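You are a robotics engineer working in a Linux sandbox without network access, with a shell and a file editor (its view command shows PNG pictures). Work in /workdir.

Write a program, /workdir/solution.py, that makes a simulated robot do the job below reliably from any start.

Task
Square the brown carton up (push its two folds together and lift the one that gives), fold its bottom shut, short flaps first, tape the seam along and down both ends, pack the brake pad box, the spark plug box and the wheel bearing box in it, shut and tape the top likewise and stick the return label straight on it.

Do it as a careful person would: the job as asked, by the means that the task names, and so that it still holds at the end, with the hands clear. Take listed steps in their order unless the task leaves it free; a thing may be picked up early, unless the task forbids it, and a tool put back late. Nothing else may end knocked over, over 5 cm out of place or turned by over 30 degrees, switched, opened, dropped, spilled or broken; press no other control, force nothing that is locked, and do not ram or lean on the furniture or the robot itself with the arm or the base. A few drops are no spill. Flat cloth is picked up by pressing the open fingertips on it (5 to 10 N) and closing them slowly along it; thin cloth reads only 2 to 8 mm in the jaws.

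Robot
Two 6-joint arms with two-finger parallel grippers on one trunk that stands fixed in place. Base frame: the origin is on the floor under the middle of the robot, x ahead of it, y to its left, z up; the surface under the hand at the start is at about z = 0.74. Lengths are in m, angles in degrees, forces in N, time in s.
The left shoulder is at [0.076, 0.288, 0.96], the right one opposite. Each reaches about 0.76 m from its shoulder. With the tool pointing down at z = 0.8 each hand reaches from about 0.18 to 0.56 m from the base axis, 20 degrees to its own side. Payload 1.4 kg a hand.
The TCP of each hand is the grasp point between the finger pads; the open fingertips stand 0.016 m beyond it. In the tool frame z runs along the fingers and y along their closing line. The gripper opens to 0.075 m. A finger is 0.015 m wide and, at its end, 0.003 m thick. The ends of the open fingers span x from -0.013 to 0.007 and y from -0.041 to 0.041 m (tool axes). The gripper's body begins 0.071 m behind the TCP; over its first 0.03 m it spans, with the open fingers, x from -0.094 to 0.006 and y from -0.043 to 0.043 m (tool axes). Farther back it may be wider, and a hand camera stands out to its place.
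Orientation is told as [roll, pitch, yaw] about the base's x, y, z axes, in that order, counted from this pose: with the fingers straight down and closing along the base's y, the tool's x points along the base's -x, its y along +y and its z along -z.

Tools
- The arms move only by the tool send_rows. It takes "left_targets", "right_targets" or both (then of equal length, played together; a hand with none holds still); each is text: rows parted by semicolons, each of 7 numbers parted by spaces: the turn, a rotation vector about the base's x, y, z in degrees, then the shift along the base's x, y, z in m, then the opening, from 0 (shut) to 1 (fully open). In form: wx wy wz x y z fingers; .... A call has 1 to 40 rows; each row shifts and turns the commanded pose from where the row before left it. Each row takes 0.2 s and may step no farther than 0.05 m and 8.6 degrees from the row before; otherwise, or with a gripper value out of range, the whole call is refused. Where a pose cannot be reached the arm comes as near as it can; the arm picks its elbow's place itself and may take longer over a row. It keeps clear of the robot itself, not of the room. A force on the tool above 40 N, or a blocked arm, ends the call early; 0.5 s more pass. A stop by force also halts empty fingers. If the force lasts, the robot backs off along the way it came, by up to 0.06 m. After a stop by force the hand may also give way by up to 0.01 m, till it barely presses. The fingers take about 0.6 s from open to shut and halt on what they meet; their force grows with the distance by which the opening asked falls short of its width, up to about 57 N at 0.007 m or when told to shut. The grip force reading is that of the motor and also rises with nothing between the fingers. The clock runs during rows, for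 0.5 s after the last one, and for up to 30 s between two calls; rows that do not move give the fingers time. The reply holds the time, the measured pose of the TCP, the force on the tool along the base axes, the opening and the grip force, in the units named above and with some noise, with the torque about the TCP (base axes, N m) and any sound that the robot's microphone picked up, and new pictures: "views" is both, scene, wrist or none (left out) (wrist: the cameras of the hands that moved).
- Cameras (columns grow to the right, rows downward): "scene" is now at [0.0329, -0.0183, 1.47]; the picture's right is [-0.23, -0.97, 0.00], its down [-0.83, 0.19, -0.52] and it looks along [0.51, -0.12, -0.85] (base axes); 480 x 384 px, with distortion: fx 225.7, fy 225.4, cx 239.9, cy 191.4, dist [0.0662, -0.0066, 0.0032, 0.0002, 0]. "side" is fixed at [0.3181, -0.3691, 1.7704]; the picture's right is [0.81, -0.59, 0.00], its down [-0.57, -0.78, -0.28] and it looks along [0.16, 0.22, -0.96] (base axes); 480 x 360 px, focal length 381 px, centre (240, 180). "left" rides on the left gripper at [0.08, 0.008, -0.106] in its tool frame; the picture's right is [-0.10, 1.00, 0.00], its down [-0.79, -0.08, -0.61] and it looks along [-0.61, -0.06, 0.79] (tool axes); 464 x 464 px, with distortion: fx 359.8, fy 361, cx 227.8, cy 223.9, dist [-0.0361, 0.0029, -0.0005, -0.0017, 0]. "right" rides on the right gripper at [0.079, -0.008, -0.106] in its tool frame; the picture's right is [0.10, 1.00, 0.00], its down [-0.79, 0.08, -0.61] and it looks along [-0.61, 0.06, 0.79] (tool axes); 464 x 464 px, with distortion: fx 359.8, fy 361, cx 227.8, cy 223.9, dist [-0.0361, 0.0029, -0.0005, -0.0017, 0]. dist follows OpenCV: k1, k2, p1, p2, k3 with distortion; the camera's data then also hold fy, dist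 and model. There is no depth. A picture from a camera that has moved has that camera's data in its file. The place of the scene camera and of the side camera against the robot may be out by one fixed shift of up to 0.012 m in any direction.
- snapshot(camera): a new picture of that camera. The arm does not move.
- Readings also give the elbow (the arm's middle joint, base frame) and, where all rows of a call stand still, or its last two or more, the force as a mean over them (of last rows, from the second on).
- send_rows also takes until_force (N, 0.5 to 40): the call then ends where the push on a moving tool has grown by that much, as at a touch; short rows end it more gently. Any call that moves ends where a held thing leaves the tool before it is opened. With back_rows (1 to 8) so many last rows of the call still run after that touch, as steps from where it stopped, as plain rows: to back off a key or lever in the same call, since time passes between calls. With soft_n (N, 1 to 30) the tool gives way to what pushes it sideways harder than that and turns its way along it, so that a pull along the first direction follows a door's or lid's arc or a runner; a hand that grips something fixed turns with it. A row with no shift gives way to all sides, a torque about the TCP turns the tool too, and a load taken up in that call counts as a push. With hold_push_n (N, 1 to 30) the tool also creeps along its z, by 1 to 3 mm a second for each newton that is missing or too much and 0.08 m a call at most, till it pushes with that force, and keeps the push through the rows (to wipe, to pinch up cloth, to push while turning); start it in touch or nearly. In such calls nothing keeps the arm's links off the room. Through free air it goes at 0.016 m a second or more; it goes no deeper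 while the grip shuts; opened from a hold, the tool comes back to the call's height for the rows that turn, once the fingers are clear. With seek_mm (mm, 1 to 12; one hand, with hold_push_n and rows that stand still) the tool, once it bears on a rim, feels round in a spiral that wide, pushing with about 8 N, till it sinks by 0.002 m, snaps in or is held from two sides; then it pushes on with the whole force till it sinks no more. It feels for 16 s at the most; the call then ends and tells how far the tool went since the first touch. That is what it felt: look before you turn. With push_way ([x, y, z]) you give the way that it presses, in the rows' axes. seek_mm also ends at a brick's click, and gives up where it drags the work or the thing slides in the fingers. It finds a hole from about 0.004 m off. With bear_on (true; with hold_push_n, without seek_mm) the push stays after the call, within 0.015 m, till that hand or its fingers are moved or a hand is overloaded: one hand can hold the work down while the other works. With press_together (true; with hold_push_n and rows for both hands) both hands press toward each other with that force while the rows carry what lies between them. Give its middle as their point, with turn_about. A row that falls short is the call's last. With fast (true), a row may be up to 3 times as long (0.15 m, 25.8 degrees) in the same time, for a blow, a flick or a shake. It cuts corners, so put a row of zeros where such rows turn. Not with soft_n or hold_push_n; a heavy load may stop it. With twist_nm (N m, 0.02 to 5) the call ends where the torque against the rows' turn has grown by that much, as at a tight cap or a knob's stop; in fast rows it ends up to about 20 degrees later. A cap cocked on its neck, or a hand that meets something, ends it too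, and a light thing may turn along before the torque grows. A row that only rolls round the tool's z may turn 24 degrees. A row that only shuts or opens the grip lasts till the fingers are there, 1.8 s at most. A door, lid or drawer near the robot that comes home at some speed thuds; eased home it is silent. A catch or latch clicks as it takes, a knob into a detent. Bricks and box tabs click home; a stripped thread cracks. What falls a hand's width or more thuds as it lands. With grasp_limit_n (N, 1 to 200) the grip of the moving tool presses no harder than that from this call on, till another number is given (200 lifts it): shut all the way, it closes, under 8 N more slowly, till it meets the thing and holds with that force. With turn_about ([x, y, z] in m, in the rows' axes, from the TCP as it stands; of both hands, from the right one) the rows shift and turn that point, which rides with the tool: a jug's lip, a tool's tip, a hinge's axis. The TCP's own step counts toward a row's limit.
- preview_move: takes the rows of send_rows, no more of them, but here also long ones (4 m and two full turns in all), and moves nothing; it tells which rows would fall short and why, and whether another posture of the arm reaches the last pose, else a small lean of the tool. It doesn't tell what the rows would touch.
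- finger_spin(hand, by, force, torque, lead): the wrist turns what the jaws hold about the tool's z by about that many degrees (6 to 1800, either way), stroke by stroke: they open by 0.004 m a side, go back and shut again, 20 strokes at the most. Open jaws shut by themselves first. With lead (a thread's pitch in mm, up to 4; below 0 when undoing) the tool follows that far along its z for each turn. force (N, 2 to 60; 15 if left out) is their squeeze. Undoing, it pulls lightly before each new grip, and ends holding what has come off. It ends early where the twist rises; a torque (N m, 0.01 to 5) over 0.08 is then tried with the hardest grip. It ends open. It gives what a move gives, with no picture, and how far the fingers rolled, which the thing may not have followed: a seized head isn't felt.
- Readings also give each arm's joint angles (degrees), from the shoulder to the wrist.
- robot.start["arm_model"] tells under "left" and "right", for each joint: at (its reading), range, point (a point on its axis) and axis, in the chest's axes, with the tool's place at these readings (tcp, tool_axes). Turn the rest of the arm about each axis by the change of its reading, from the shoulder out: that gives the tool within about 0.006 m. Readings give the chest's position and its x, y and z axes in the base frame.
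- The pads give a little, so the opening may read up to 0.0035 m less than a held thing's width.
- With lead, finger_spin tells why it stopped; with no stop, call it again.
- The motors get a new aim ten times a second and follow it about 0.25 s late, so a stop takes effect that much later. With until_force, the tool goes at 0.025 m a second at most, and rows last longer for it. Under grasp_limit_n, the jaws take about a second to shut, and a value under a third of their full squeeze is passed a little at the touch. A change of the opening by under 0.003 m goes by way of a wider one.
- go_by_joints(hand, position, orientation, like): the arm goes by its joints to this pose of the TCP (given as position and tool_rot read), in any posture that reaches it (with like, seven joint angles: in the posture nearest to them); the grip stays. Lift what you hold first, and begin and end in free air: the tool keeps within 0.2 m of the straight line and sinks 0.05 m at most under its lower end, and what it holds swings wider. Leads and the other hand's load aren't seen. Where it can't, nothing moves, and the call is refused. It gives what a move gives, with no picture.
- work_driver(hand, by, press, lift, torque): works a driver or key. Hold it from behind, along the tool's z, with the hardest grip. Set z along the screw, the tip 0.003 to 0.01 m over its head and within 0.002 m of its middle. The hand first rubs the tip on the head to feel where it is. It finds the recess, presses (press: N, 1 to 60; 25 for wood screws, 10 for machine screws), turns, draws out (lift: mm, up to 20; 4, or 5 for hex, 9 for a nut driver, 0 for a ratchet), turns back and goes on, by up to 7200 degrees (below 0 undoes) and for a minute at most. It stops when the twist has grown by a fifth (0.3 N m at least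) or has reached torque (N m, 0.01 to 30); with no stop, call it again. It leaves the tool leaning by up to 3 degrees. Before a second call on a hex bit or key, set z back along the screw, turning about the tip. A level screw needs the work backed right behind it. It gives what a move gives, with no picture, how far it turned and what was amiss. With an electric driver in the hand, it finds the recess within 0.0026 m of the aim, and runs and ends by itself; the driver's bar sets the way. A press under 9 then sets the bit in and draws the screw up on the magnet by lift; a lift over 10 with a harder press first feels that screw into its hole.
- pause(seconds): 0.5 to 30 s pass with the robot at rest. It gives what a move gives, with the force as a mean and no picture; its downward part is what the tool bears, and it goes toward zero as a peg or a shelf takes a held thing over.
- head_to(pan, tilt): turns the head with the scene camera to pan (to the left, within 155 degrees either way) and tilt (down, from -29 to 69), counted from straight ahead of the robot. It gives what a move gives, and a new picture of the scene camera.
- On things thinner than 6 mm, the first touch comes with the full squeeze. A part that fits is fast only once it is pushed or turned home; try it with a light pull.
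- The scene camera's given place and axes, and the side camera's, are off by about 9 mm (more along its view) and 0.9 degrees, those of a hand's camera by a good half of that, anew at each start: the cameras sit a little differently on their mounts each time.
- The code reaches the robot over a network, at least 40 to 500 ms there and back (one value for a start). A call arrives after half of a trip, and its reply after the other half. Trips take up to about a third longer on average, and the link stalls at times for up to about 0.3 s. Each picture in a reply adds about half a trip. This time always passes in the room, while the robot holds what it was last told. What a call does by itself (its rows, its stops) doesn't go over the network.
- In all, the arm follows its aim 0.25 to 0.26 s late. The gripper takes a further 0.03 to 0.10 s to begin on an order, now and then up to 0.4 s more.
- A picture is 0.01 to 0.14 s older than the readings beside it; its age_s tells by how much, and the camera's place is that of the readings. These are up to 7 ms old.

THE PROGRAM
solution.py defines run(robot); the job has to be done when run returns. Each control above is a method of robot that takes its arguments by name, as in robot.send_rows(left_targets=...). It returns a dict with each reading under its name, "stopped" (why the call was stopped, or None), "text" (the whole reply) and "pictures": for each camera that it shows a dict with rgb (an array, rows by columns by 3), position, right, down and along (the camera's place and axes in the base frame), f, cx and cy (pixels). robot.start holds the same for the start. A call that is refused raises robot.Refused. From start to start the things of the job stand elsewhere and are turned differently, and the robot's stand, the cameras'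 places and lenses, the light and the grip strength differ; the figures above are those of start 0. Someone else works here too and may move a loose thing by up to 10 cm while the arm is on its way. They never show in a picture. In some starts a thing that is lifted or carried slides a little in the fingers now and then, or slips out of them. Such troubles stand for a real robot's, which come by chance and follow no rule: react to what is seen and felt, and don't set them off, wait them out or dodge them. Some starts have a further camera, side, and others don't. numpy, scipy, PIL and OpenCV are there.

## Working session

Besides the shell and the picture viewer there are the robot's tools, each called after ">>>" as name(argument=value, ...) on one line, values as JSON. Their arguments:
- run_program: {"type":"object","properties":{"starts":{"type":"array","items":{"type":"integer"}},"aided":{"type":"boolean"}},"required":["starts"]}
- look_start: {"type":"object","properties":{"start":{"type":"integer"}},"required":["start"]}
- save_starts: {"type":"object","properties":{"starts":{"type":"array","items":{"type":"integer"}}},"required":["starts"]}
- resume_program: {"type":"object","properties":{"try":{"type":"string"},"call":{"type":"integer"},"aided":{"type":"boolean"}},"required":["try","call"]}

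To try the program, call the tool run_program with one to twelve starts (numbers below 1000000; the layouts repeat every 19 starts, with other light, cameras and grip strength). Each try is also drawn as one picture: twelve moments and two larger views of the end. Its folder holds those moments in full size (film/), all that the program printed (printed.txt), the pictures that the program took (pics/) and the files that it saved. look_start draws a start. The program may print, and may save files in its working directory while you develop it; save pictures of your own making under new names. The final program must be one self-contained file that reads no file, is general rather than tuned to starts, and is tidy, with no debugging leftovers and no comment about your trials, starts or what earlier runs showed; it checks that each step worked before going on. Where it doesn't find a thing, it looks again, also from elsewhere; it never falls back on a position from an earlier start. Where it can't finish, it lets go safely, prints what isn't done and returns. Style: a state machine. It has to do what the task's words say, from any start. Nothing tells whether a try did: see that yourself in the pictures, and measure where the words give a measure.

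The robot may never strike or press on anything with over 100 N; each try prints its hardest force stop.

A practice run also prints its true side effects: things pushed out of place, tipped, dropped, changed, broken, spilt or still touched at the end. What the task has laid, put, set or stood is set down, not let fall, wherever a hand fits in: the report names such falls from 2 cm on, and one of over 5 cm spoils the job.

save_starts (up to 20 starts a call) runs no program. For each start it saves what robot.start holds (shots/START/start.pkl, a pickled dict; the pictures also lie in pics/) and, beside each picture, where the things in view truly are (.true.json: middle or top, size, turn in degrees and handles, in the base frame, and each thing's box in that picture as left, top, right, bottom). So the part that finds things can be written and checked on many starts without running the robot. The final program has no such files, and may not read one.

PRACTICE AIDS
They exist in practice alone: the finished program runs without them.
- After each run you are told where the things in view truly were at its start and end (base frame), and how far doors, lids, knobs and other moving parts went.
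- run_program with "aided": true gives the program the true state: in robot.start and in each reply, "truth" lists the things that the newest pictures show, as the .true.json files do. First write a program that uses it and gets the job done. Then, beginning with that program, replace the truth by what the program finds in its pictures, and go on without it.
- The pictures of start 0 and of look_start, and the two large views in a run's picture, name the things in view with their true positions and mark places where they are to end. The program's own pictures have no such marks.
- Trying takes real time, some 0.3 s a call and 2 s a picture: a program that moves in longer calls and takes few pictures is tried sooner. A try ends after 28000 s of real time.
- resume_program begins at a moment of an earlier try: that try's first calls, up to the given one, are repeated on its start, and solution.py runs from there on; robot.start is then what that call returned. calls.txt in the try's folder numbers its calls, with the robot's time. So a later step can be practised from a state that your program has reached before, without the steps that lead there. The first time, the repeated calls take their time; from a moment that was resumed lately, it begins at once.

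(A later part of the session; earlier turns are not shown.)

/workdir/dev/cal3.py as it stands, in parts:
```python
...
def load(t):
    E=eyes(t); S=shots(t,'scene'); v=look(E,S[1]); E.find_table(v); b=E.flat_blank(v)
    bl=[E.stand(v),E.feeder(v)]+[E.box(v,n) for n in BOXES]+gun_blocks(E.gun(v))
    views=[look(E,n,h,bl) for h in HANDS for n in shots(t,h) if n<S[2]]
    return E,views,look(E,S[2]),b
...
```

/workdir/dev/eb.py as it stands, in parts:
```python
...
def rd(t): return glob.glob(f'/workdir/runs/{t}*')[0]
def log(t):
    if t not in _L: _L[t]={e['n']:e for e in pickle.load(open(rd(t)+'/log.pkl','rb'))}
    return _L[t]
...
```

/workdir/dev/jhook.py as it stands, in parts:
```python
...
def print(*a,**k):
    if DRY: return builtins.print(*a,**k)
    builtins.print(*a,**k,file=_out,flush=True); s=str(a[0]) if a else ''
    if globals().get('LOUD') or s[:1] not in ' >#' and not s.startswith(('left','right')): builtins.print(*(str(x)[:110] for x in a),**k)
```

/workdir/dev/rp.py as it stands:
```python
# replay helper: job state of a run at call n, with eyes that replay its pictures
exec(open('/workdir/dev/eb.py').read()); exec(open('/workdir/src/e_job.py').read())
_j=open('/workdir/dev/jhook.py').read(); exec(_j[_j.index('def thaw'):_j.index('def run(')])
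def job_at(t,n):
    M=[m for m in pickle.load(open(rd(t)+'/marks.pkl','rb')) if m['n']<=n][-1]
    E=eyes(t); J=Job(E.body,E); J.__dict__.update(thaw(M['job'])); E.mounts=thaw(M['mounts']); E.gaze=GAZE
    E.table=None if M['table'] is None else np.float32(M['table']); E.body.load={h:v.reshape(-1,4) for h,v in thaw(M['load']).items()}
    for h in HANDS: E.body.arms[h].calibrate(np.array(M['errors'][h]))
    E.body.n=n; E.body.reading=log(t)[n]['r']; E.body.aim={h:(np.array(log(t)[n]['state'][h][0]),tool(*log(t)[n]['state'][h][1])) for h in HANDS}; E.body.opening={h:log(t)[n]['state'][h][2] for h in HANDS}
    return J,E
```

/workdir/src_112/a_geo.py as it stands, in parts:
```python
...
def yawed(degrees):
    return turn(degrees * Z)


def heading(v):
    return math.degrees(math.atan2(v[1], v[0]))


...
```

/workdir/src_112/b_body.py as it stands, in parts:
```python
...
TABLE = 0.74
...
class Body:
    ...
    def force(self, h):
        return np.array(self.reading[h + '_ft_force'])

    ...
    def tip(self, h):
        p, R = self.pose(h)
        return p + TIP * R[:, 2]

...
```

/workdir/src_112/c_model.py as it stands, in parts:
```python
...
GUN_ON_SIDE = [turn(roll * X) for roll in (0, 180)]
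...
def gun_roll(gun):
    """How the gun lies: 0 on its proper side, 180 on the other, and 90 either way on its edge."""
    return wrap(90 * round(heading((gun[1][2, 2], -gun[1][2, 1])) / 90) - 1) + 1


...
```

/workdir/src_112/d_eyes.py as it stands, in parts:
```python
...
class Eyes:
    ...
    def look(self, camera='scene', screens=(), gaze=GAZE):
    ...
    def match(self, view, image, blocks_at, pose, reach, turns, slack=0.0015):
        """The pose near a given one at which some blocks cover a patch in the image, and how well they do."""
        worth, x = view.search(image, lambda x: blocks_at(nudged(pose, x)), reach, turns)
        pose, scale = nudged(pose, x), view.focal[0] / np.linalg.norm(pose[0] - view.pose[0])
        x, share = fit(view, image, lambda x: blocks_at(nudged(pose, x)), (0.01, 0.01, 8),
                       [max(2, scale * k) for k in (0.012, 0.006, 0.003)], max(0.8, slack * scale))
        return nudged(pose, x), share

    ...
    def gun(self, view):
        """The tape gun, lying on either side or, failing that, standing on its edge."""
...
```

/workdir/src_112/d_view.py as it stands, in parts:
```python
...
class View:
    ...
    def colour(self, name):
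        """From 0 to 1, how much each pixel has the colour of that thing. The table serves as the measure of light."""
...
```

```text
truly, parts that move: brown carton left bottom flap turns from 90 (shut) to 0 (open) degrees: 0 at the start, 0 to 0 on the way, 0 at the end; brown carton front bottom flap turns from 90 (shut) to 0 (open) degrees: 0 at the start, 0 to 0 on the way, 0 at the end; brown carton left wall turns from 90 (shut) to 0 (open) degrees: 2 at the start, 2 to 2 on the way, 2 at the end; brown carton back bottom flap turns from 90 (shut) to 0 (open) degrees: 0 at the start, 0 to 0 on the way, 0 at the end; brown carton back wall turns from 90 (shut) to 0 (open) degrees: 178 at the start, 178 to 178 on the way, 178 at the end; brown carton left top flap turns from 90 (shut) to 0 (open) degrees: 0 at the start, 0 to 0 on the way, 0 at the end; brown carton front top flap turns from 90 (shut) to 0 (open) degrees: 0 at the start, 0 to 0 on the way, 0 at the end; brown carton back top flap turns from 90 (shut) to 0 (open) degrees: 0 at the start, 0 to 0 on the way, 0 at the end
Trouble in survey: a move was cut short: out of reach ['travel:429', 'follow:2581', 'follow:314'].
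Trouble in survey: a move was cut short: out of reach ['travel:429', 'follow:2581', 'follow:314'].
Trouble in survey: a move was cut short: out of reach ['travel:429', 'follow:2581', 'follow:314'].
Trouble in survey: a move was cut short: out of reach ['travel:429', 'follow:2581', 'follow:314'].
Trouble in survey: a move was cut short: out of reach ['travel:429', 'follow:2581', 'follow:314'].
Trouble in survey: a move was cut short: out of reach ['travel:429', 'follow:2581', 'follow:314'].
Trouble in survey: a move was cut short: out of reach ['travel:429', 'follow:2581', 'follow:314'].
Trouble in survey: a move was cut short: out of reach ['travel:429', 'follow:2581', 'follow:314'].
Trouble in survey: a move was cut short: out of reach ['travel:429', 'follow:2581', 'follow:314'].
Not done: everything from the step "survey" on, at the bottom of the carton.

start 1036: the program ran to its end; ended at 1488 s after 694 calls; force stops 0; side effects: none; picture: runs/112_start1036/film.png
truly, at the start (base frame, m): brake pad box middle [0.341, -0.048, 0.757], turned -113.0 degrees; brown carton inside top [0.477, -0.204, 0.828], turned -111.0 degrees; spark plug box middle [0.401, 0.084, 0.753], turned -110.0 degrees; wheel bearing box middle [0.496, 0.216, 0.752], turned 98.0 degrees; return label middle [0.646, 0.079, 0.815], turned -70.0 degrees; brown carton back bottom flap middle [0.371, -0.345, 0.752], turned to 0.0 degrees (shut 90.0, open 0.0); brown carton front bottom flap middle [0.431, -0.186, 0.742], turned to 0.0 degrees (shut 90.0, open 0.0); brown carton left bottom flap middle [0.447, -0.155, 0.749], turned to 0.0 degrees (shut 90.0, open 0.0); brown carton back wall middle [0.458, -0.378, 0.752], turned to 178.0 degrees (shut 90.0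, open 0.0); brown carton left wall middle [0.531, -0.187, 0.749], turned to 2.0 degrees (shut 90.0, open 0.0); brown carton back top flap middle [0.546, -0.412, 0.752], turned to 0.0 degrees (shut 90.0, open 0.0); brown carton front top flap middle [0.607, -0.253, 0.742], turned to 0.0 degrees (shut 90.0, open 0.0); brown carton left top flap middle [0.615, -0.219, 0.749], turned to 0.0 degrees (shut 90.0, open 0.0)
truly, at the end (base frame, m): brown carton middle [0.461, -0.222, 0.792], turned -119.0 degrees; brake pad box middle [0.339, -0.214, 0.764], turned -119.0 degrees; brown carton inside top [0.385, -0.18, 0.748], turned -119.0 degrees; spark plug box middle [0.398, -0.254, 0.76], turned -120.0 degrees; wheel bearing box middle [0.341, -0.227, 0.793], turned 60.0 degrees; return label middle [0.646, 0.079, 0.815], turned -70.0 degrees; red tape gun middle [0.353, -0.67, 0.769], turned 33.0 degrees; brown carton right wall middle [0.325, -0.29, 0.792], turned to 87.8 degrees (shut 90.0, open 0.0); brown carton right top flap middle [0.344, -0.251, 0.84], turned to 88.9 degrees (shut 90.0, open 0.0); brown carton right bottom flap middle [0.344, -0.251, 0.745], turned to 89.7 degrees (shut 90.0, open 0.0)
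truly, parts that move: brown carton back bottom flap turns from 90 (shut) to 0 (open) degrees: 0 at the start, -13.2 to 90.4 on the way, 90 at the end; brown carton front bottom flap turns from 90 (shut) to 0 (open) degrees: 0 at the start, -1.5 to 90.6 on the way, 90 at the end; brown carton left bottom flap turns from 90 (shut) to 0 (open) degrees: 0 at the start, 0 to 172 on the way, 89.7 at the end; brown carton back wall turns from 90 (shut) to 0 (open) degrees: 178 at the start, 45 to 178 on the way, 92.2 at the end; brown carton left wall turns from 90 (shut) to 0 (open) degrees: 2 at the start, 2 to 135 on the way, 87.8 at the end; brown carton back top flap turns from 90 (shut) to 0 (open) degrees: 0 at the start, -0.2 to 90.6 on the way, 53.1 at the end; brown carton front top flap turns from 90 (shut) to 0 (open) degrees: 0 at the start, -20.8 to 6 on the way, -0.7 at the end; brown carton left top flap turns from 90 (shut) to 0 (open) degrees: 0 at the start, 0 to 172 on the way, 93.3 at the end
Trouble in fold_long: a long flap does not go down ['step:2402', 'fold_long:1903', 'fold:1897'].
Trouble in fold_long: a long flap does not go down ['step:2402', 'fold_long:1903', 'fold:1897'].
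Trouble in fold_long: a long flap does not go down ['step:2402', 'fold_long:1903', 'fold:1897'].
Trouble in fold_long: a long flap does not go down ['step:2402', 'fold_long:1903', 'fold:1897'].
Trouble in fold_long: a long flap does not go down ['step:2402', 'fold_long:1903', 'fold:1897'].
Trouble in fold_long: a long flap does not go down ['step:2402', 'fold_long:1903', 'fold:1897'].
Trouble in fold_long: a long flap does not go down ['step:2402', 'fold_long:1903', 'fold:1897'].
Trouble in fold_long: a long flap does not go down ['step:2402', 'fold_long:1903', 'fold:1897'].
Trouble in fold_long: a long flap does not go down ['step:2402', 'fold_long:1903', 'fold:1897'].
Not done: everything from the step "fold_long" on, at the top of the carton.

start 1039: the program ran to its end; ended at 1457 s after 732 calls; force stops 0; side effects: none; picture: runs/112_start1039/film.png
truly, at the start (base frame, m): brown carton middle [0.474, -0.173, 0.742], turned -99.0 degrees; brake pad box middle [0.399, 0.035, 0.757], turned -98.0 degrees; brown carton inside top [0.429, -0.166, 0.828], turned -99.0 degrees; spark plug box middle [0.55, 0.027, 0.753], turned 85.0 degrees; wheel bearing box middle [0.519, 0.185, 0.752], turned 89.0 degrees; return label middle [0.656, 0.124, 0.815], turned -106.0 degrees; brown carton front bottom flap middle [0.381, -0.159, 0.742], turned to 0.0 degrees (shut 90.0, open 0.0); brown carton left bottom flap middle [0.39, -0.125, 0.749], turned to 0.0 degrees (shut 90.0, open 0.0); brown carton back bottom flap middle [0.355, -0.327, 0.752], turned to 0.0 degrees (shut 90.0, open 0.0); brown carton left wall middle [0.479, -0.138, 0.749], turned to 2.0 degrees (shut 90.0, open 0.0); brown carton back wall middle [0.448, -0.341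, 0.752], turned to 178.0 degrees (shut 90.0, open 0.0); brown carton front top flap middle [0.566, -0.187, 0.742], turned to 0.0 degrees (shut 90.0, open 0.0); brown carton left top flap middle [0.568, -0.152, 0.749], turned to 0.0 degrees (shut 90.0, open 0.0); brown carton back top flap middle [0.54, -0.355, 0.752], turned to 0.0 degrees (shut 90.0, open 0.0)
truly, at the end (base frame, m): brake pad box middle [0.468, -0.237, 0.764], turned -51.0 degrees; brown carton inside top [0.453, -0.176, 0.748], turned -50.0 degrees; spark plug box middle [0.526, -0.195, 0.76], turned 131.0 degrees; wheel bearing box middle [0.477, -0.231, 0.793], turned 130.0 degrees; return label middle [0.49, -0.154, 0.845], turned -140.0 degrees; red tape gun middle [0.499, -0.578, 0.769], turned 12.0 degrees; brown carton back wall middle [0.39, -0.237, 0.792], turned to 92.3 degrees (shut 90.0, open 0.0)
truly, parts that move: brown carton front bottom flap turns from 90 (shut) to 0 (open) degrees: 0 at the start, -1.5 to 90.6 on the way, 90 at the end; brown carton left bottom flap turns from 90 (shut) to 0 (open) degrees: 0 at the start, 0 to 172 on the way, 89.7 at the end; brown carton back bottom flap turns from 90 (shut) to 0 (open) degrees: 0 at the start, -11.9 to 90.4 on the way, 90 at the end; brown carton left wall turns from 90 (shut) to 0 (open) degrees: 2 at the start, 2 to 135 on the way, 87.7 at the end; brown carton back wall turns from 90 (shut) to 0 (open) degrees: 178 at the start, 45 to 178 on the way, 92.3 at the end; brown carton front top flap turns from 90 (shut) to 0 (open) degrees: 0 at the start, -12.6 to 90.3 on the way, 90.2 at the end; brown carton left top flap turns from 90 (shut) to 0 (open) degrees: 0 at the start, 0 to 172 on the way, 93.5 at the end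; brown carton back top flap turns from 90 (shut) to 0 (open) degrees: 0 at the start, -1.6 to 90.3 on the way, 89.9 at the end
Trouble in pack: a move was cut short: stopped in row 9 (left hand): the held thing left the tool; the command
Trouble in tape: a move was cut short: out of reach ['travel:429', 'follow:2581', 'follow:314'].
The label lies 0 degrees off the seam.

start 1040: the program ran to its end; ended at 1243 s after 634 calls; force stops 0; side effects: none; picture: runs/112_start1040/film.png
truly, at the start (base frame, m): brown carton middle [0.46, -0.06, 0.742], turned -90.0 degrees; brake pad box middle [0.321, 0.267, 0.757], turned -93.0 degrees; brown carton inside top [0.415, -0.06, 0.828], turned -90.0 degrees; spark plug box middle [0.365, 0.119, 0.753], turned -65.0 degrees; wheel bearing box middle [0.545, 0.323, 0.752], turned 61.0 degrees; return label middle [0.585, 0.19, 0.815], turned -90.0 degrees; brown carton front bottom flap middle [0.366, -0.06, 0.742], turned to 0.0 degrees (shut 90.0, open 0.0); brown carton left bottom flap middle [0.37, -0.025, 0.749], turned to 0.0 degrees (shut 90.0, open 0.0); brown carton back bottom flap middle [0.366, -0.23, 0.752], turned to 0.0 degrees (shut 90.0, open 0.0); brown carton left wall middle [0.46, -0.025, 0.749], turned to 2.0 degrees (shut 90.0, open 0.0); brown carton back wall middle [0.46, -0.23, 0.752], turned to 178.0 degrees (shut 90.0, open 0.0); brown carton left top flap middle [0.55, -0.025, 0.749], turned to 0.0 degrees (shut 90.0, open 0.0); brown carton front top flap middle [0.554, -0.06, 0.742], turned to 0.0 degrees (shut 90.0, open 0.0); brown carton back top flap middle [0.554, -0.23, 0.752], turned to 0.0 degrees (shut 90.0, open 0.0)
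truly, at the end (base frame, m): brake pad box middle [0.404, -0.243, 0.764], turned -56.0 degrees; spark plug box middle [0.467, -0.2, 0.76], turned -56.0 degrees; wheel bearing box middle [0.415, -0.241, 0.793], turned 35.0 degrees; return label middle [0.44, -0.163, 0.845], turned -145.0 degrees; red tape gun middle [0.483, -0.478, 0.769], turned 9.0 degrees; brown carton back wall middle [0.333, -0.236, 0.792], turned to 92.2 degrees (shut 90.0, open 0.0); brown carton back top flap middle [0.368, -0.212, 0.843], turned to 89.9 degrees (shut 90.0, open 0.0)
truly, parts that move: brown carton front bottom flap turns from 90 (shut) to 0 (open) degrees: 0 at the start, -1.9 to 90.6 on the way, 90 at the end; brown carton left bottom flap turns from 90 (shut) to 0 (open) degrees: 0 at the start, 0 to 172 on the way, 89.7 at the end; brown carton back bottom flap turns from 90 (shut) to 0 (open) degrees: 0 at the start, -13.6 to 90.4 on the way, 90 at the end; brown carton left wall turns from 90 (shut) to 0 (open) degrees: 2 at the start, 2 to 134.8 on the way, 87.8 at the end; brown carton back wall turns from 90 (shut) to 0 (open) degrees: 178 at the start, 45.2 to 178 on the way, 92.2 at the end; brown carton left top flap turns from 90 (shut) to 0 (open) degrees: 0 at the start, 0 to 172 on the way, 93.4 at the end; brown carton front top flap turns from 90 (shut) to 0 (open) degrees: 0 at the start, -11.1 to 90.3 on the way, 90.2 at the end; brown carton back top flap turns from 90 (shut) to 0 (open) degrees: 0 at the start, -0.9 to 90.6 on the way, 89.9 at the end
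Trouble in fold_long: a long flap does not go down ['step:2402', 'fold_long:1903', 'fold:1897'].
The label lies 1 degrees off the seam.

start 1042: the program ran to its end; ended at 1595 s after 703 calls; force stops 0; side effects: none; picture: runs/112_start1042/film.png
truly, at the start (base frame, m): brown carton middle [0.298, -0.129, 0.742], turned -89.0 degrees; brake pad box middle [0.262, 0.127, 0.757], turned -100.0 degrees; brown carton inside top [0.254, -0.13, 0.828], turned -89.0 degrees; spark plug box middle [0.351, 0.101, 0.753], turned -76.0 degrees; wheel bearing box middle [0.3, 0.265, 0.752], turned 106.0 degrees; return label middle [0.392, 0.258, 0.815], turned -91.0 degrees; brown carton left wall middle [0.298, -0.094, 0.749], turned to 2.0 degrees (shut 90.0, open 0.0); brown carton left top flap middle [0.388, -0.092, 0.749], turned to 0.0 degrees (shut 90.0, open 0.0); brown carton front top flap middle [0.392, -0.127, 0.742], turned to 0.0 degrees (shut 90.0, open 0.0); brown carton left bottom flap middle [0.208, -0.096, 0.749], turned to 0.0 degrees (shut 90.0, open 0.0); brown carton front bottom flap middle [0.205, -0.131, 0.742], turned to 0.0 degrees (shut 90.0, open 0.0); brown carton back wall middle [0.302, -0.299, 0.752], turned to 178.0 degrees (shut 90.0, open 0.0); label feeder middle [0.418, 0.257, 0.777], turned -91.0 degrees; brown carton back top flap middle [0.396, -0.297, 0.752], turned to 0.0 degrees (shut 90.0, open 0.0); brown carton back bottom flap middle [0.208, -0.301, 0.752], turned to 0.0 degrees (shut 90.0, open 0.0); leaflet middle [0.687, -0.126, 0.873], turned -100.0 degrees
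truly, at the end (base frame, m): brake pad box middle [0.402, -0.255, 0.764], turned -59.0 degrees; spark plug box middle [0.472, -0.223, 0.76], turned -58.0 degrees; wheel bearing box middle [0.413, -0.258, 0.793], turned 120.0 degrees; return label middle [0.442, -0.177, 0.845], turned -148.0 degrees; brown carton back wall middle [0.329, -0.244, 0.792], turned to 92.3 degrees (shut 90.0, open 0.0); red tape gun middle [0.484, -0.526, 0.769], turned 16.0 degrees; brown carton back top flap middle [0.366, -0.221, 0.843], turned to 89.9 degrees (shut 90.0, open 0.0); label feeder middle [0.418, 0.257, 0.777], turned -90.0 degrees
truly, parts that move: brown carton left wall turns from 90 (shut) to 0 (open) degrees: 2 at the start, 2 to 135 on the way, 87.7 at the end; brown carton left top flap turns from 90 (shut) to 0 (open) degrees: 0 at the start, 0 to 172 on the way, 94.3 at the end; brown carton front top flap turns from 90 (shut) to 0 (open) degrees: 0 at the start, -12.4 to 90.3 on the way, 90.3 at the end; brown carton left bottom flap turns from 90 (shut) to 0 (open) degrees: 0 at the start, 0 to 172 on the way, 89.7 at the end; brown carton front bottom flap turns from 90 (shut) to 0 (open) degrees: 0 at the start, -1.5 to 90.7 on the way, 90 at the end; brown carton back wall turns from 90 (shut) to 0 (open) degrees: 178 at the start, 45 to 178 on the way, 92.3 at the end; brown carton back top flap turns from 90 (shut) to 0 (open) degrees: 0 at the start, -0.8 to 90.7 on the way, 89.9 at the end; brown carton back bottom flap turns from 90 (shut) to 0 (open) degrees: 0 at the start, -21.1 to 90.4 on the way, 90 at the end
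Trouble in pack: the spark box is not seen ['box_close_by:1240', 'close_by:1237', 'best_match:1018'].
The label lies -1 degrees off the seam.

start 1043: the program ran to its end; ended at 1317 s after 648 calls; force stops 1, the hardest at 40 N; side effects: none; picture: runs/112_start1043/film.png
truly, at the start (base frame, m): brown carton middle [0.488, -0.094, 0.742], turned -66.0 degrees; brake pad box middle [0.383, 0.123, 0.757], turned -165.0 degrees; brown carton inside top [0.447, -0.112, 0.828], turned -66.0 degrees; spark plug box middle [0.53, 0.113, 0.753], turned -162.0 degrees; wheel bearing box middle [0.53, 0.222, 0.752], turned -80.0 degrees; return label middle [0.655, 0.195, 0.815], turned -102.0 degrees; brown carton left bottom flap middle [0.391, -0.099, 0.749], turned to 0.0 degrees (shut 90.0, open 0.0); brown carton front bottom flap middle [0.402, -0.133, 0.742], turned to 0.0 degrees (shut 90.0, open 0.0); brown carton left wall middle [0.473, -0.062, 0.749], turned to 2.0 degrees (shut 90.0, open 0.0); brown carton back bottom flap middle [0.472, -0.287, 0.752], turned to 0.0 degrees (shut 90.0, open 0.0); brown carton left top flap middle [0.555, -0.025, 0.749], turned to 0.0 degrees (shut 90.0, open 0.0); brown carton front top flap middle [0.573, -0.056, 0.742], turned to 0.0 degrees (shut 90.0, open 0.0); brown carton back wall middle [0.557, -0.249, 0.752], turned to 178.0 degrees (shut 90.0, open 0.0); brown carton back top flap middle [0.643, -0.211, 0.752], turned to 0.0 degrees (shut 90.0, open 0.0); label feeder middle [0.68, 0.189, 0.777], turned -102.0 degrees
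truly, at the end (base frame, m): brake pad box middle [0.454, -0.227, 0.764], turned 132.0 degrees; brown carton inside top [0.447, -0.17, 0.748], turned -50.0 degrees; spark plug box middle [0.517, -0.183, 0.76], turned 129.0 degrees; wheel bearing box middle [0.467, -0.226, 0.793], turned -50.0 degrees; return label middle [0.487, -0.149, 0.845], turned -140.0 degrees; brown carton back wall middle [0.385, -0.232, 0.792], turned to 92.2 degrees (shut 90.0, open 0.0)
truly, parts that move: brown carton left bottom flap turns from 90 (shut) to 0 (open) degrees: 0 at the start, 0 to 172 on the way, 89.7 at the end; brown carton front bottom flap turns from 90 (shut) to 0 (open) degrees: 0 at the start, -1.5 to 90.6 on the way, 90 at the end; brown carton left wall turns from 90 (shut) to 0 (open) degrees: 2 at the start, 2 to 135 on the way, 87.8 at the end; brown carton back bottom flap turns from 90 (shut) to 0 (open) degrees: 0 at the start, -13.8 to 90.4 on the way, 90 at the end; brown carton left top flap turns from 90 (shut) to 0 (open) degrees: 0 at the start, 0 to 172 on the way, 93.2 at the end; brown carton front top flap turns from 90 (shut) to 0 (open) degrees: 0 at the start, -14 to 90.3 on the way, 90.2 at the end; brown carton back wall turns from 90 (shut) to 0 (open) degrees: 178 at the start, 45 to 178 on the way, 92.2 at the end; brown carton back top flap turns from 90 (shut) to 0 (open) degrees: 0 at the start, -0.6 to 90.7 on the way, 89.9 at the end
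Trouble in fold_long: a long flap does not go down ['step:2402', 'fold_long:1903', 'fold:1897'].
The label lies -0 degrees off the seam.
Trouble in return_gun: the thing that the hands came for has been moved ['tip_gun:2004', 'drag:1479', 'approac
Trouble in return_gun: the thing that the hands came for has been moved ['tip_gun:2004', 'drag:1479', 'approac
Trouble in return_gun: the thing that the hands came for has been moved ['tip_gun:2004', 'drag:1479', 'approac
```

```bash
cd /workdir; for s in 1026 1043; do echo "== $s"; awk '/check_label/{f=1} f' runs/112_start$s/dev.txt | cut -c1-130 | head -24; grep -m1 "vs" runs/112_start$s/dev.txt | cut -c1-100; done; echo == 1036; awk '/check_packing/{f=1} f' runs/112_start1036/dev.txt | cut -c1-150 | head -40; cat > /tmp/t4.py <<'EOF'
exec(open('/workdir/dev/rp.py').read())
for t in ('112_start1035','112_start1039'):
  L=log(t); c=0
  for n in sorted(L):
    r=L[n]['r']
    if 'out of reach' in r.get('text','') and c<3:
        c+=1; h='left' if 'left hand out' in r['text'] else 'right'
        print(t,n,h,r[h+'_position'],r[h+'_joint angles'],[l[55:] for l in r['text'].split('\n') if 'out of reach' in l])
for t in ('112_start1026','112_start1043'):
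  M=pickle.load(open(rd(t)+'/marks.pkl','rb'))
  for m in M:
    if m['state'] in('return_gun','done','give_up'):
        J,E=job_at(t,m['n']); print(t,m['n'],m['state'],'gun',J.gun and (J.gun[0].round(3),round(heading(J.gun[1][:,0])),gun_roll(J.gun)),'home',J.gun_home[0].round(3),round(heading(J.gun_home[1][:,0])))
EOF
python3 /tmp/t4.py | cut -c1-230 | awk 'NR<=12 || /1043/' | head -22; sed -n '/    def fold_long/,/does not go down/p' src/e_job.py; grep -n "def calibration_poses" -A22 src/d_eyes.py; python3 dev/mont.py 3 1 $(ls runs/112_start1026/c*_scene.png | tail -1) $(ls runs/112_start1043/c*_scene.png | tail -7 | head -1) $(ls runs/112_start1043/c*_scene.png | tail -1) $(ls runs/112_start1036/c*_scene.png | tail -3)
```

```text
== 1026
## 645 check_label
The label lies 4 degrees off the seam.
## 649 return_gun
Trouble in return_gun: the hand has no room to turn the tape gun ['move_gun:1968', 'raise_gun:2010', 'stopover:1995'].
## 650 recover
## 654 return_gun
Trouble in return_gun: the hand has no room to turn the tape gun ['move_gun:1968', 'raise_gun:2010', 'stopover:1995'].
## 655 recover
## 659 return_gun
Trouble in return_gun: the hand has no room to turn the tape gun ['move_gun:1968', 'raise_gun:2010', 'stopover:1995'].
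## 660 recover
## 664 return_gun
Trouble in return_gun: the hand has no room to turn the tape gun ['move_gun:1968', 'raise_gun:2010', 'stopover:1995'].
## 665 recover
## 669 return_gun
Trouble in return_gun: the hand has no room to turn the tape gun ['move_gun:1968', 'raise_gun:2010', 'stopover:1995'].
## 670 recover
## 674 return_gun
Trouble in return_gun: the hand has no room to turn the tape gun ['move_gun:1968', 'raise_gun:2010', 'stopover:1995'].
## 675 recover
## 679 return_gun
   close tape gun [np.float64(0.97)] 0.001
   in hand [ 0.0101  0.0015 -0.0023 -0.9954  0.1287] 0.94
## 696 done
   vs
== 1043
## 606 check_label
The label lies -0 degrees off the seam.
## 610 return_gun
Trouble in return_gun: the thing that the hands came for has been moved ['tip_gun:2004', 'drag:1479', 'approach:1470'].
## 613 recover
## 617 return_gun
Trouble in return_gun: the thing that the hands came for has been moved ['tip_gun:2004', 'drag:1479', 'approach:1470'].
## 620 recover
## 624 return_gun
Trouble in return_gun: the thing that the hands came for has been moved ['tip_gun:2004', 'drag:1479', 'approach:1470'].
## 627 recover
## 631 return_gun
   close tape gun [np.float64(0.9)] -0.001
   in hand [-0.0021  0.0022 -0.001   0.7913 -0.5042] 0.87
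## 648 done
   vs
== 1036
## 405 check_packing
   holds spark 2.8
   holds brake 0.5
   holds bearing 3.5
## 409 fold_short
   clasp [np.float64(1.4)] [(array([-0.84, -0.  , -0.54]), 0.65), (array([ 0.84, -0.  , -0.54]), 0.65)]
## 433 fold_long
   clasp [np.float64(1.4)] [(array([-0.84, -0.  , -0.54]), 0.65), (array([ 0.84, -0.  , -0.54]), 0.65)]
Trouble in fold_long: a long flap does not go down ['step:2402', 'fold_long:1903', 'fold:1897'].
## 465 recover
## 471 fold_long
Trouble in fold_long: a long flap does not go down ['step:2402', 'fold_long:1903', 'fold:1897'].
## 491 recover
## 497 fold_long
Trouble in fold_long: a long flap does not go down ['step:2402', 'fold_long:1903', 'fold:1897'].
## 517 recover
## 523 fold_long
Trouble in fold_long: a long flap does not go down ['step:2402', 'fold_long:1903', 'fold:1897'].
## 543 recover
## 549 fold_long
Trouble in fold_long: a long flap does not go down ['step:2402', 'fold_long:1903', 'fold:1897'].
## 569 recover
## 575 fold_long
Trouble in fold_long: a long flap does not go down ['step:2402', 'fold_long:1903', 'fold:1897'].
## 595 recover
## 601 fold_long
Trouble in fold_long: a long flap does not go down ['step:2402', 'fold_long:1903', 'fold:1897'].
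## 621 recover
## 627 fold_long
Trouble in fold_long: a long flap does not go down ['step:2402', 'fold_long:1903', 'fold:1897'].
## 647 recover
## 653 fold_long
   clasp [np.float64(1.38)] [(array([-0.75, -0.22, -0.62]), 0.65), (array([ 0.84, -0.  , -0.54]), 0.65)]
Trouble in fold_long: a long flap does not go down ['step:2402', 'fold_long:1903', 'fold:1897'].
## 685 recover
## 691 fold_long
## 691 give_up
Not done: everything from the step "fold_long" on, at the top of the carton.
## 694 done
112_start1035 32 right [0.224, -0.3202, 0.9245] [-42.5, -2.9, 0.0, 132.3, 66.8, 51.3, -13.6] ["an: row 7 (row 7: the arm would meet the robot's body; short by 0.004 m and 1.0 degrees)"]
112_start1035 33 right [0.2265, -0.3218, 0.9232] [-42.6, -2.9, 0.0, 132.3, 66.0, 50.4, -15.8] ["an: row 1 (row 1: the arm would meet the robot's body; short by 0.012 m and 3.0 degrees)"]
112_start1035 64 right [0.2238, -0.3185, 0.9244] [-42.2, -3.3, 0.0, 132.6, 66.5, 51.2, -13.2] ["an: row 7 (row 7: the arm would meet the robot's body; short by 0.004 m and 1.0 degrees)"]
112_start1039 557 right [0.423, -0.7049, 0.8248] [-58.1, 78.2, 0.0, 19.1, 79.0, 71.3, 79.8] ["an: row 2 (row 2: the arm can't take that pose from this posture; short by 0.023 m and 6.0 degrees)"]
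112_start1039 562 right [0.4058, -0.6783, 0.7816] [-58.9, 69.0, 0.0, 48.6, 63.5, 68.8, 83.8] ["an: row 1 (row 1: the arm can't take that pose from this posture; short by 0.0 m and 3.0 degrees)"]
112_start1026 649 return_gun gun (array([ 0.383, -0.641,  0.772]), 35, 0.0) home [ 0.508 -0.676  0.769] 9
112_start1026 654 return_gun gun (array([ 0.377, -0.641,  0.769]), 67, 180.0) home [ 0.508 -0.676  0.769] 9
112_start1026 659 return_gun gun (array([ 0.377, -0.641,  0.769]), 68, 180.0) home [ 0.508 -0.676  0.769] 9
112_start1026 664 return_gun gun (array([ 0.377, -0.642,  0.769]), 67, 180.0) home [ 0.508 -0.676  0.769] 9
112_start1026 669 return_gun gun (array([ 0.377, -0.642,  0.769]), 68, 180.0) home [ 0.508 -0.676  0.769] 9
112_start1026 674 return_gun gun (array([ 0.377, -0.642,  0.769]), 67, 180.0) home [ 0.508 -0.676  0.769] 9
112_start1026 679 return_gun gun (array([ 0.377, -0.642,  0.769]), 35, 0.0) home [ 0.508 -0.676  0.769] 9
112_start1043 610 return_gun gun (array([ 0.372, -0.646,  0.768]), 33, 0.0) home [ 0.656 -0.518  0.768] 4
112_start1043 617 return_gun gun (array([ 0.346, -0.64 ,  0.797]), 173, -90.0) home [ 0.656 -0.518  0.768] 4
112_start1043 624 return_gun gun (array([ 0.346, -0.64 ,  0.797]), 172, -90.0) home [ 0.656 -0.518  0.768] 4
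112_start1043 631 return_gun gun (array([ 0.347, -0.64 ,  0.797]), 171, -90.0) home [ 0.656 -0.518  0.768] 4
112_start1043 646 return_gun gun (array([ 0.656, -0.518,  0.768]), 4, 0.0) home [ 0.656 -0.518  0.768] 4
112_start1043 648 done gun (array([ 0.642, -0.515,  0.769]), 3, 0.0) home [ 0.656 -0.518  0.768] 4
    def fold_long(self):
        """Fold the near flap with the left hand, then the far one with the right.

        Meanwhile the other hand keeps a flap down with one finger and backs the wall with the other.
        """
        if not self.is_at('long flaps', 0.03, 8):
            return self.shift_carton('long flaps', 'fold_long')
        body, carton = self.body, self.carton
        along, across = carton.axes.T[:2]
        job = {'left': (2, turn(-25 * along) @ carton.end_on(0, 30), -0.012, 1), 'right': (3, leaning(heading(along) + 10, 48, -20), -0.04, 0)}

        def on_flap(h, angle, force=0 * Z, gap=0.0):
            i, R, station, opening = job[h]
            finger = carton.touching(i, angle, R, 0.066, station) + gap * carton.flap_axes(i, angle)[1]
            return (*body.arms[h].pushing(behind(finger - 0.0375 * opening * R[:, 1], R), R, [(finger, force)]), opening)

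        def straddling(height, force=0 * Z, gap=0.0, back=0.0):
            tip = carton.at(-0.085 - back, 0.03 - (WIDTH + CARD) / 2 - gap, HEIGHT / 2 - 0.004 + height)
            return (*body.bearing('right', tip, carton.end_on(1, 57), force), 0.8)

        def fold(h, brace, skew):
            angles, force, goal = np.arange(-20, 111, 2.0), 7.0, 0
            arc = np.array([on_flap(h, a)[0] for a in angles])
            for _ in range(14):
                k = np.argmin(np.linalg.norm(arc - body.pose(h)[0], axis=1))
                slid = max((arc[k] - body.pose(h)[0]) @ carton.flap_axes(job[h][0], angles[k])[0] - 0.005, 0)
                reached = angles[k] - 1000 * slid
                if reached > 84:
                    return
                if slid > 0.03:
                    break
                force = np.clip(force + 0.12 * (goal - reached), 2, 14)
                goal = min(92, max(goal, reached + 18))
                radial, normal = carton.flap_axes(job[h][0], goal - 8)
                push = -force * normal + (250 * slid - 2) * radial
                push += skew * (push @ across) * along
                body.follow({h: on_flap(h, goal, push), OTHER[h]: brace(-push * (1, 1, 0))}, step=0.015)
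            raise Trouble('a long flap does not go down')
80:    def calibration_poses(self, h, blank, blocks, count=8):
81-        """Poses that show two or more corners of the flat carton and differ much in each joint."""
82-        block = blank_block(blank)
83-        corners = block.centre + (np.array([(i, j, 0) for i in (1, -1) for j in (1, -1)]) * block.half) @ block.axes.T
84-        p, R, sight = self.aims(h, np.vstack([block.centre, (corners + 2 * block.centre) / 3]), 0.39, blocks)
85-        seen = np.einsum('nij,nci->ncj', R @ turn(-38 * Y), corners - (p + R @ vec(0.08, 0, -0.106))[:, None])
86-        down, across = -seen[..., 0] / seen[..., 2], seen[..., 1] / seen[..., 2]
87-        good = (((np.abs(across) < 0.54) & (down > -0.54) & (down < 0.2)).sum(1) >= 2) & (sight[:, 2] < -0.6)
88-        q = self.body.arms[h].angles(p, R)[0]
89-        good &= (q[:, 1] > -0.4) & (np.abs(q[:, 0]) < 1.35)
90-        p, R, q = p[good], R[good], q[good] * (2, 1.5, 1.5, 1, 1, 0.6)
91-        apart, chosen = np.linalg.norm(q - q.mean(0), axis=1), []
92-        for _ in range(min(count, len(q))):
93-            chosen.append(np.argmax(apart))
94-            apart = np.minimum(apart if len(chosen) > 1 else np.inf, np.linalg.norm(q - q[chosen[-1]], axis=1))
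95-        return [(p[k], R[k], 1.0) for k in sorted(chosen, key=lambda k: q[k, 5])]
96-
97-    def place_view(self, view, plates, spread, reaches):
98-        """Move a view's camera till the flat carton fits. Returns the offset of the camera, and the share that fits."""
99-        pose = view.pose
100-
101-        def build(x):
102-            view.pose = compose(pose, offset_pose(x))
(1440, 768)
```

View /workdir/v/a.png

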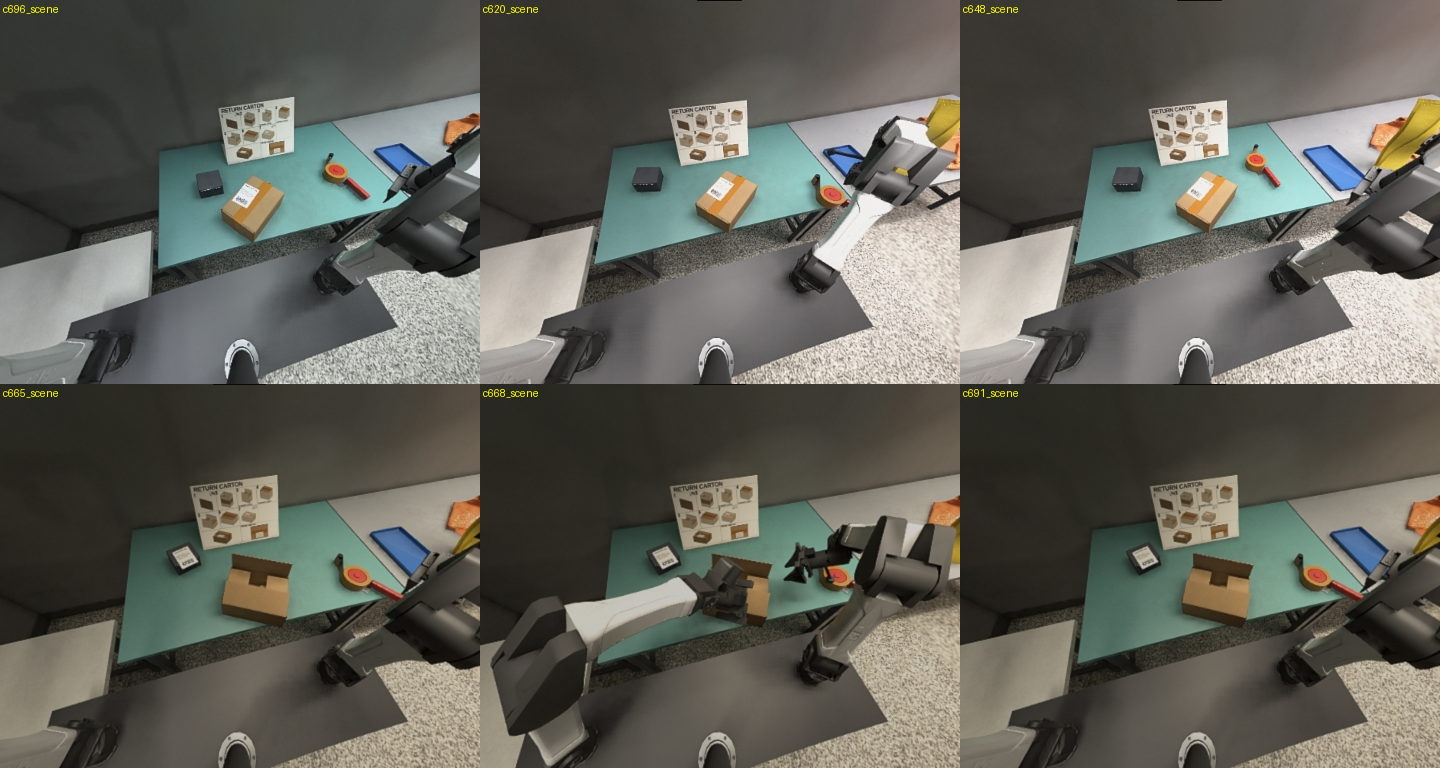

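```bash
cd /workdir; cat > /tmp/t5.py <<'EOF'
exec(open('/workdir/dev/rp.py').read())
def fl(t,m,a,b):
    J,E=job_at(t,m); K=J.carton; B=E.body; print(t,K.centre.round(3),round(heading(K.axes[:,0])),np.round(K.flaps))
    for n in range(a,b):
        e=log(t).get(n)
        if e is None or e['name']!='send_rows': continue
        B.reading=e['r']; f=lambda p:((K.axes.T@(p-K.centre)-0.053*Z)*1e3).round().astype(int)
        print(n,'R',f(B.tip('right')),(K.axes.T@B.force('right')).round().astype(int),'L',f(B.tip('left')),(K.axes.T@B.force('left')).round().astype(int))
fl('112_start1036',471,480,492); fl('112_start1036',497,508,518)
M=pickle.load(open(rd('112_start1027')+'/marks.pkl','rb')); ms=[(a['n'],b['n']) for a,b in zip(M,M[1:]) if a['state']=='fold_long'][-1]
fl('112_start1027',ms[0],ms[1]-16,ms[1]-5)
for t,n,m in (('112_start1026',650,649),('112_start1043',611,610)):
    J,E=job_at(t,m); v=look(E,n,'scene')
    spots=[points.mean(0)*(1,1,0)+TABLE*Z for points in E.spots(v, v.colour('red') > 0.5, 0.04, 2)[:2]]
    for spot in spots:
        for axes in GUN_ON_SIDE:
            g,s=E.match(v, v.colour('red'), gun_red_parts, (spot + 0.029 * Z, axes), 0.15, range(0, 360, 6)); print('  side',g[0].round(3),round(heading(g[1][:,0])),round(s,2))
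    g,s=E.match(v, v.colour('red'), gun_red_parts, (J.gun[0]*(1,1,0)+0.769*Z,yawed(heading(J.gun[1][:,0]))), 0.025, range(-9, 10, 3)); print('  guess',g[0].round(3),round(heading(g[1][:,0])),round(s,2))
EOF
python3 /tmp/t5.py
```

```text
112_start1036 [ 0.389 -0.176  0.792] 61 [100.  96.  58.   1.]
480 R [-85 -55  -9] [-1 -3  4] L [-4 70  1] [1 3 4]
481 R [-85 -55  -9] [-1 -3  3] L [-5 68 -7] [1 1 4]
482 R [-85 -56 -10] [ 0 -3  2] L [ -5  69 -15] [0 3 8]
483 R [-85 -56 -10] [ 0 -3  3] L [ -5  69 -16] [1 5 9]
484 R [-85 -55 -10] [ 0 -4  4] L [ -5  69 -16] [ 1  4 10]
485 R [-85 -55 -10] [-2 -4  4] L [ -5  69 -17] [ 1  6 12]
486 R [-85 -55 -10] [ 0 -4  3] L [ -5  69 -17] [ 1  4 13]
487 R [-85 -55 -10] [ 0 -4  3] L [ -5  70 -17] [ 2  6 14]
488 R [-85 -55 -10] [ 0 -4  3] L [ -5  70 -17] [ 1  5 14]
489 R [-85 -55 -10] [-1 -4  3] L [ -5  69 -17] [ 2  5 14]
490 R [-85 -55 -10] [-1 -3  3] L [ -5  69 -17] [ 2  6 14]
491 R [-85 -55 -10] [-1 -4  3] L [ -5  69 -17] [ 2  5 14]
112_start1036 [ 0.389 -0.177  0.792] 60 [100.  96.  54.   1.]
508 R [-86 -55  -8] [ 0 -3  3] L [ -4  71 -15] [2 4 6]
509 R [-86 -55  -8] [-1 -3  4] L [ -4  71 -16] [ 1  4 10]
510 R [-86 -55  -8] [ 0 -3  2] L [ -4  72 -16] [ 2  6 11]
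511 R [-86 -55  -8] [-1 -4  3] L [ -4  72 -16] [ 1  5 13]
512 R [-86 -54  -9] [-1 -4  4] L [ -4  73 -17] [ 3  6 15]
513 R [-86 -54  -9] [-1 -5  3] L [ -4  73 -17] [ 3  7 15]
514 R [-86 -54  -9] [-1 -3  3] L [ -4  73 -17] [ 2  7 16]
515 R [-86 -54  -9] [-1 -3  4] L [ -4  73 -17] [ 3  7 17]
516 R [-86 -54  -9] [-1 -5  3] L [ -4  73 -17] [ 3  8 17]
517 R [-86 -54  -9] [ 0 -4  3] L [ -4  73 -17] [ 2  9 17]
112_start1027 [ 0.395 -0.177  0.792] 64 [99. 60. -0.  3.]
444 R [-86 -52 -10] [-1 -6  3] L [-16  83  25] [1 7 5]
445 R [-86 -52 -10] [-1 -7  5] L [-16  75  14] [-1  5  6]
446 R [-86 -52 -10] [ 0 -6  3] L [-16  69   2] [-2  3  7]
447 R [-86 -53 -10] [ 0 -4  2] L [-16  67 -19] [-1  1  6]
448 R [-84 -74   0] [1 2 2] L [-16  66 -19] [ 0  6 11]
449 R [-162  -86   35] [1 2 1] L [-16  66 -19] [-1  5 10]
450 R [ -39 -123   77] [-1  1  1] L [-16  66 -19] [ 0  5 10]
451 R [-43 -92  59] [ 0 -3  0] L [-16  66 -19] [ 0  5 11]
452 R [-43 -72  56] [-1 -8  1] L [-15  65 -19] [-1  7 10]
453 R [-43 -64  53] [ 0 -7  3] L [-15  65 -19] [-1  6 10]
454 R [-43 -47  42] [ 0 -8  3] L [-15  65 -19] [-1  7 10]
  side [ 0.377 -0.641  0.769] 111 0.72
  side [ 0.377 -0.641  0.769] 67 0.89
  side [ 0.377 -0.641  0.769] 105 0.71
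  side [ 0.377 -0.641  0.769] 68 0.89
  guess [ 0.377 -0.642  0.769] 35 0.97
  side [ 0.274 -0.709  0.769] 178 0.53
  side [ 0.272 -0.707  0.769] -152 0.57
  guess [ 0.356 -0.668  0.769] 29 0.99
```

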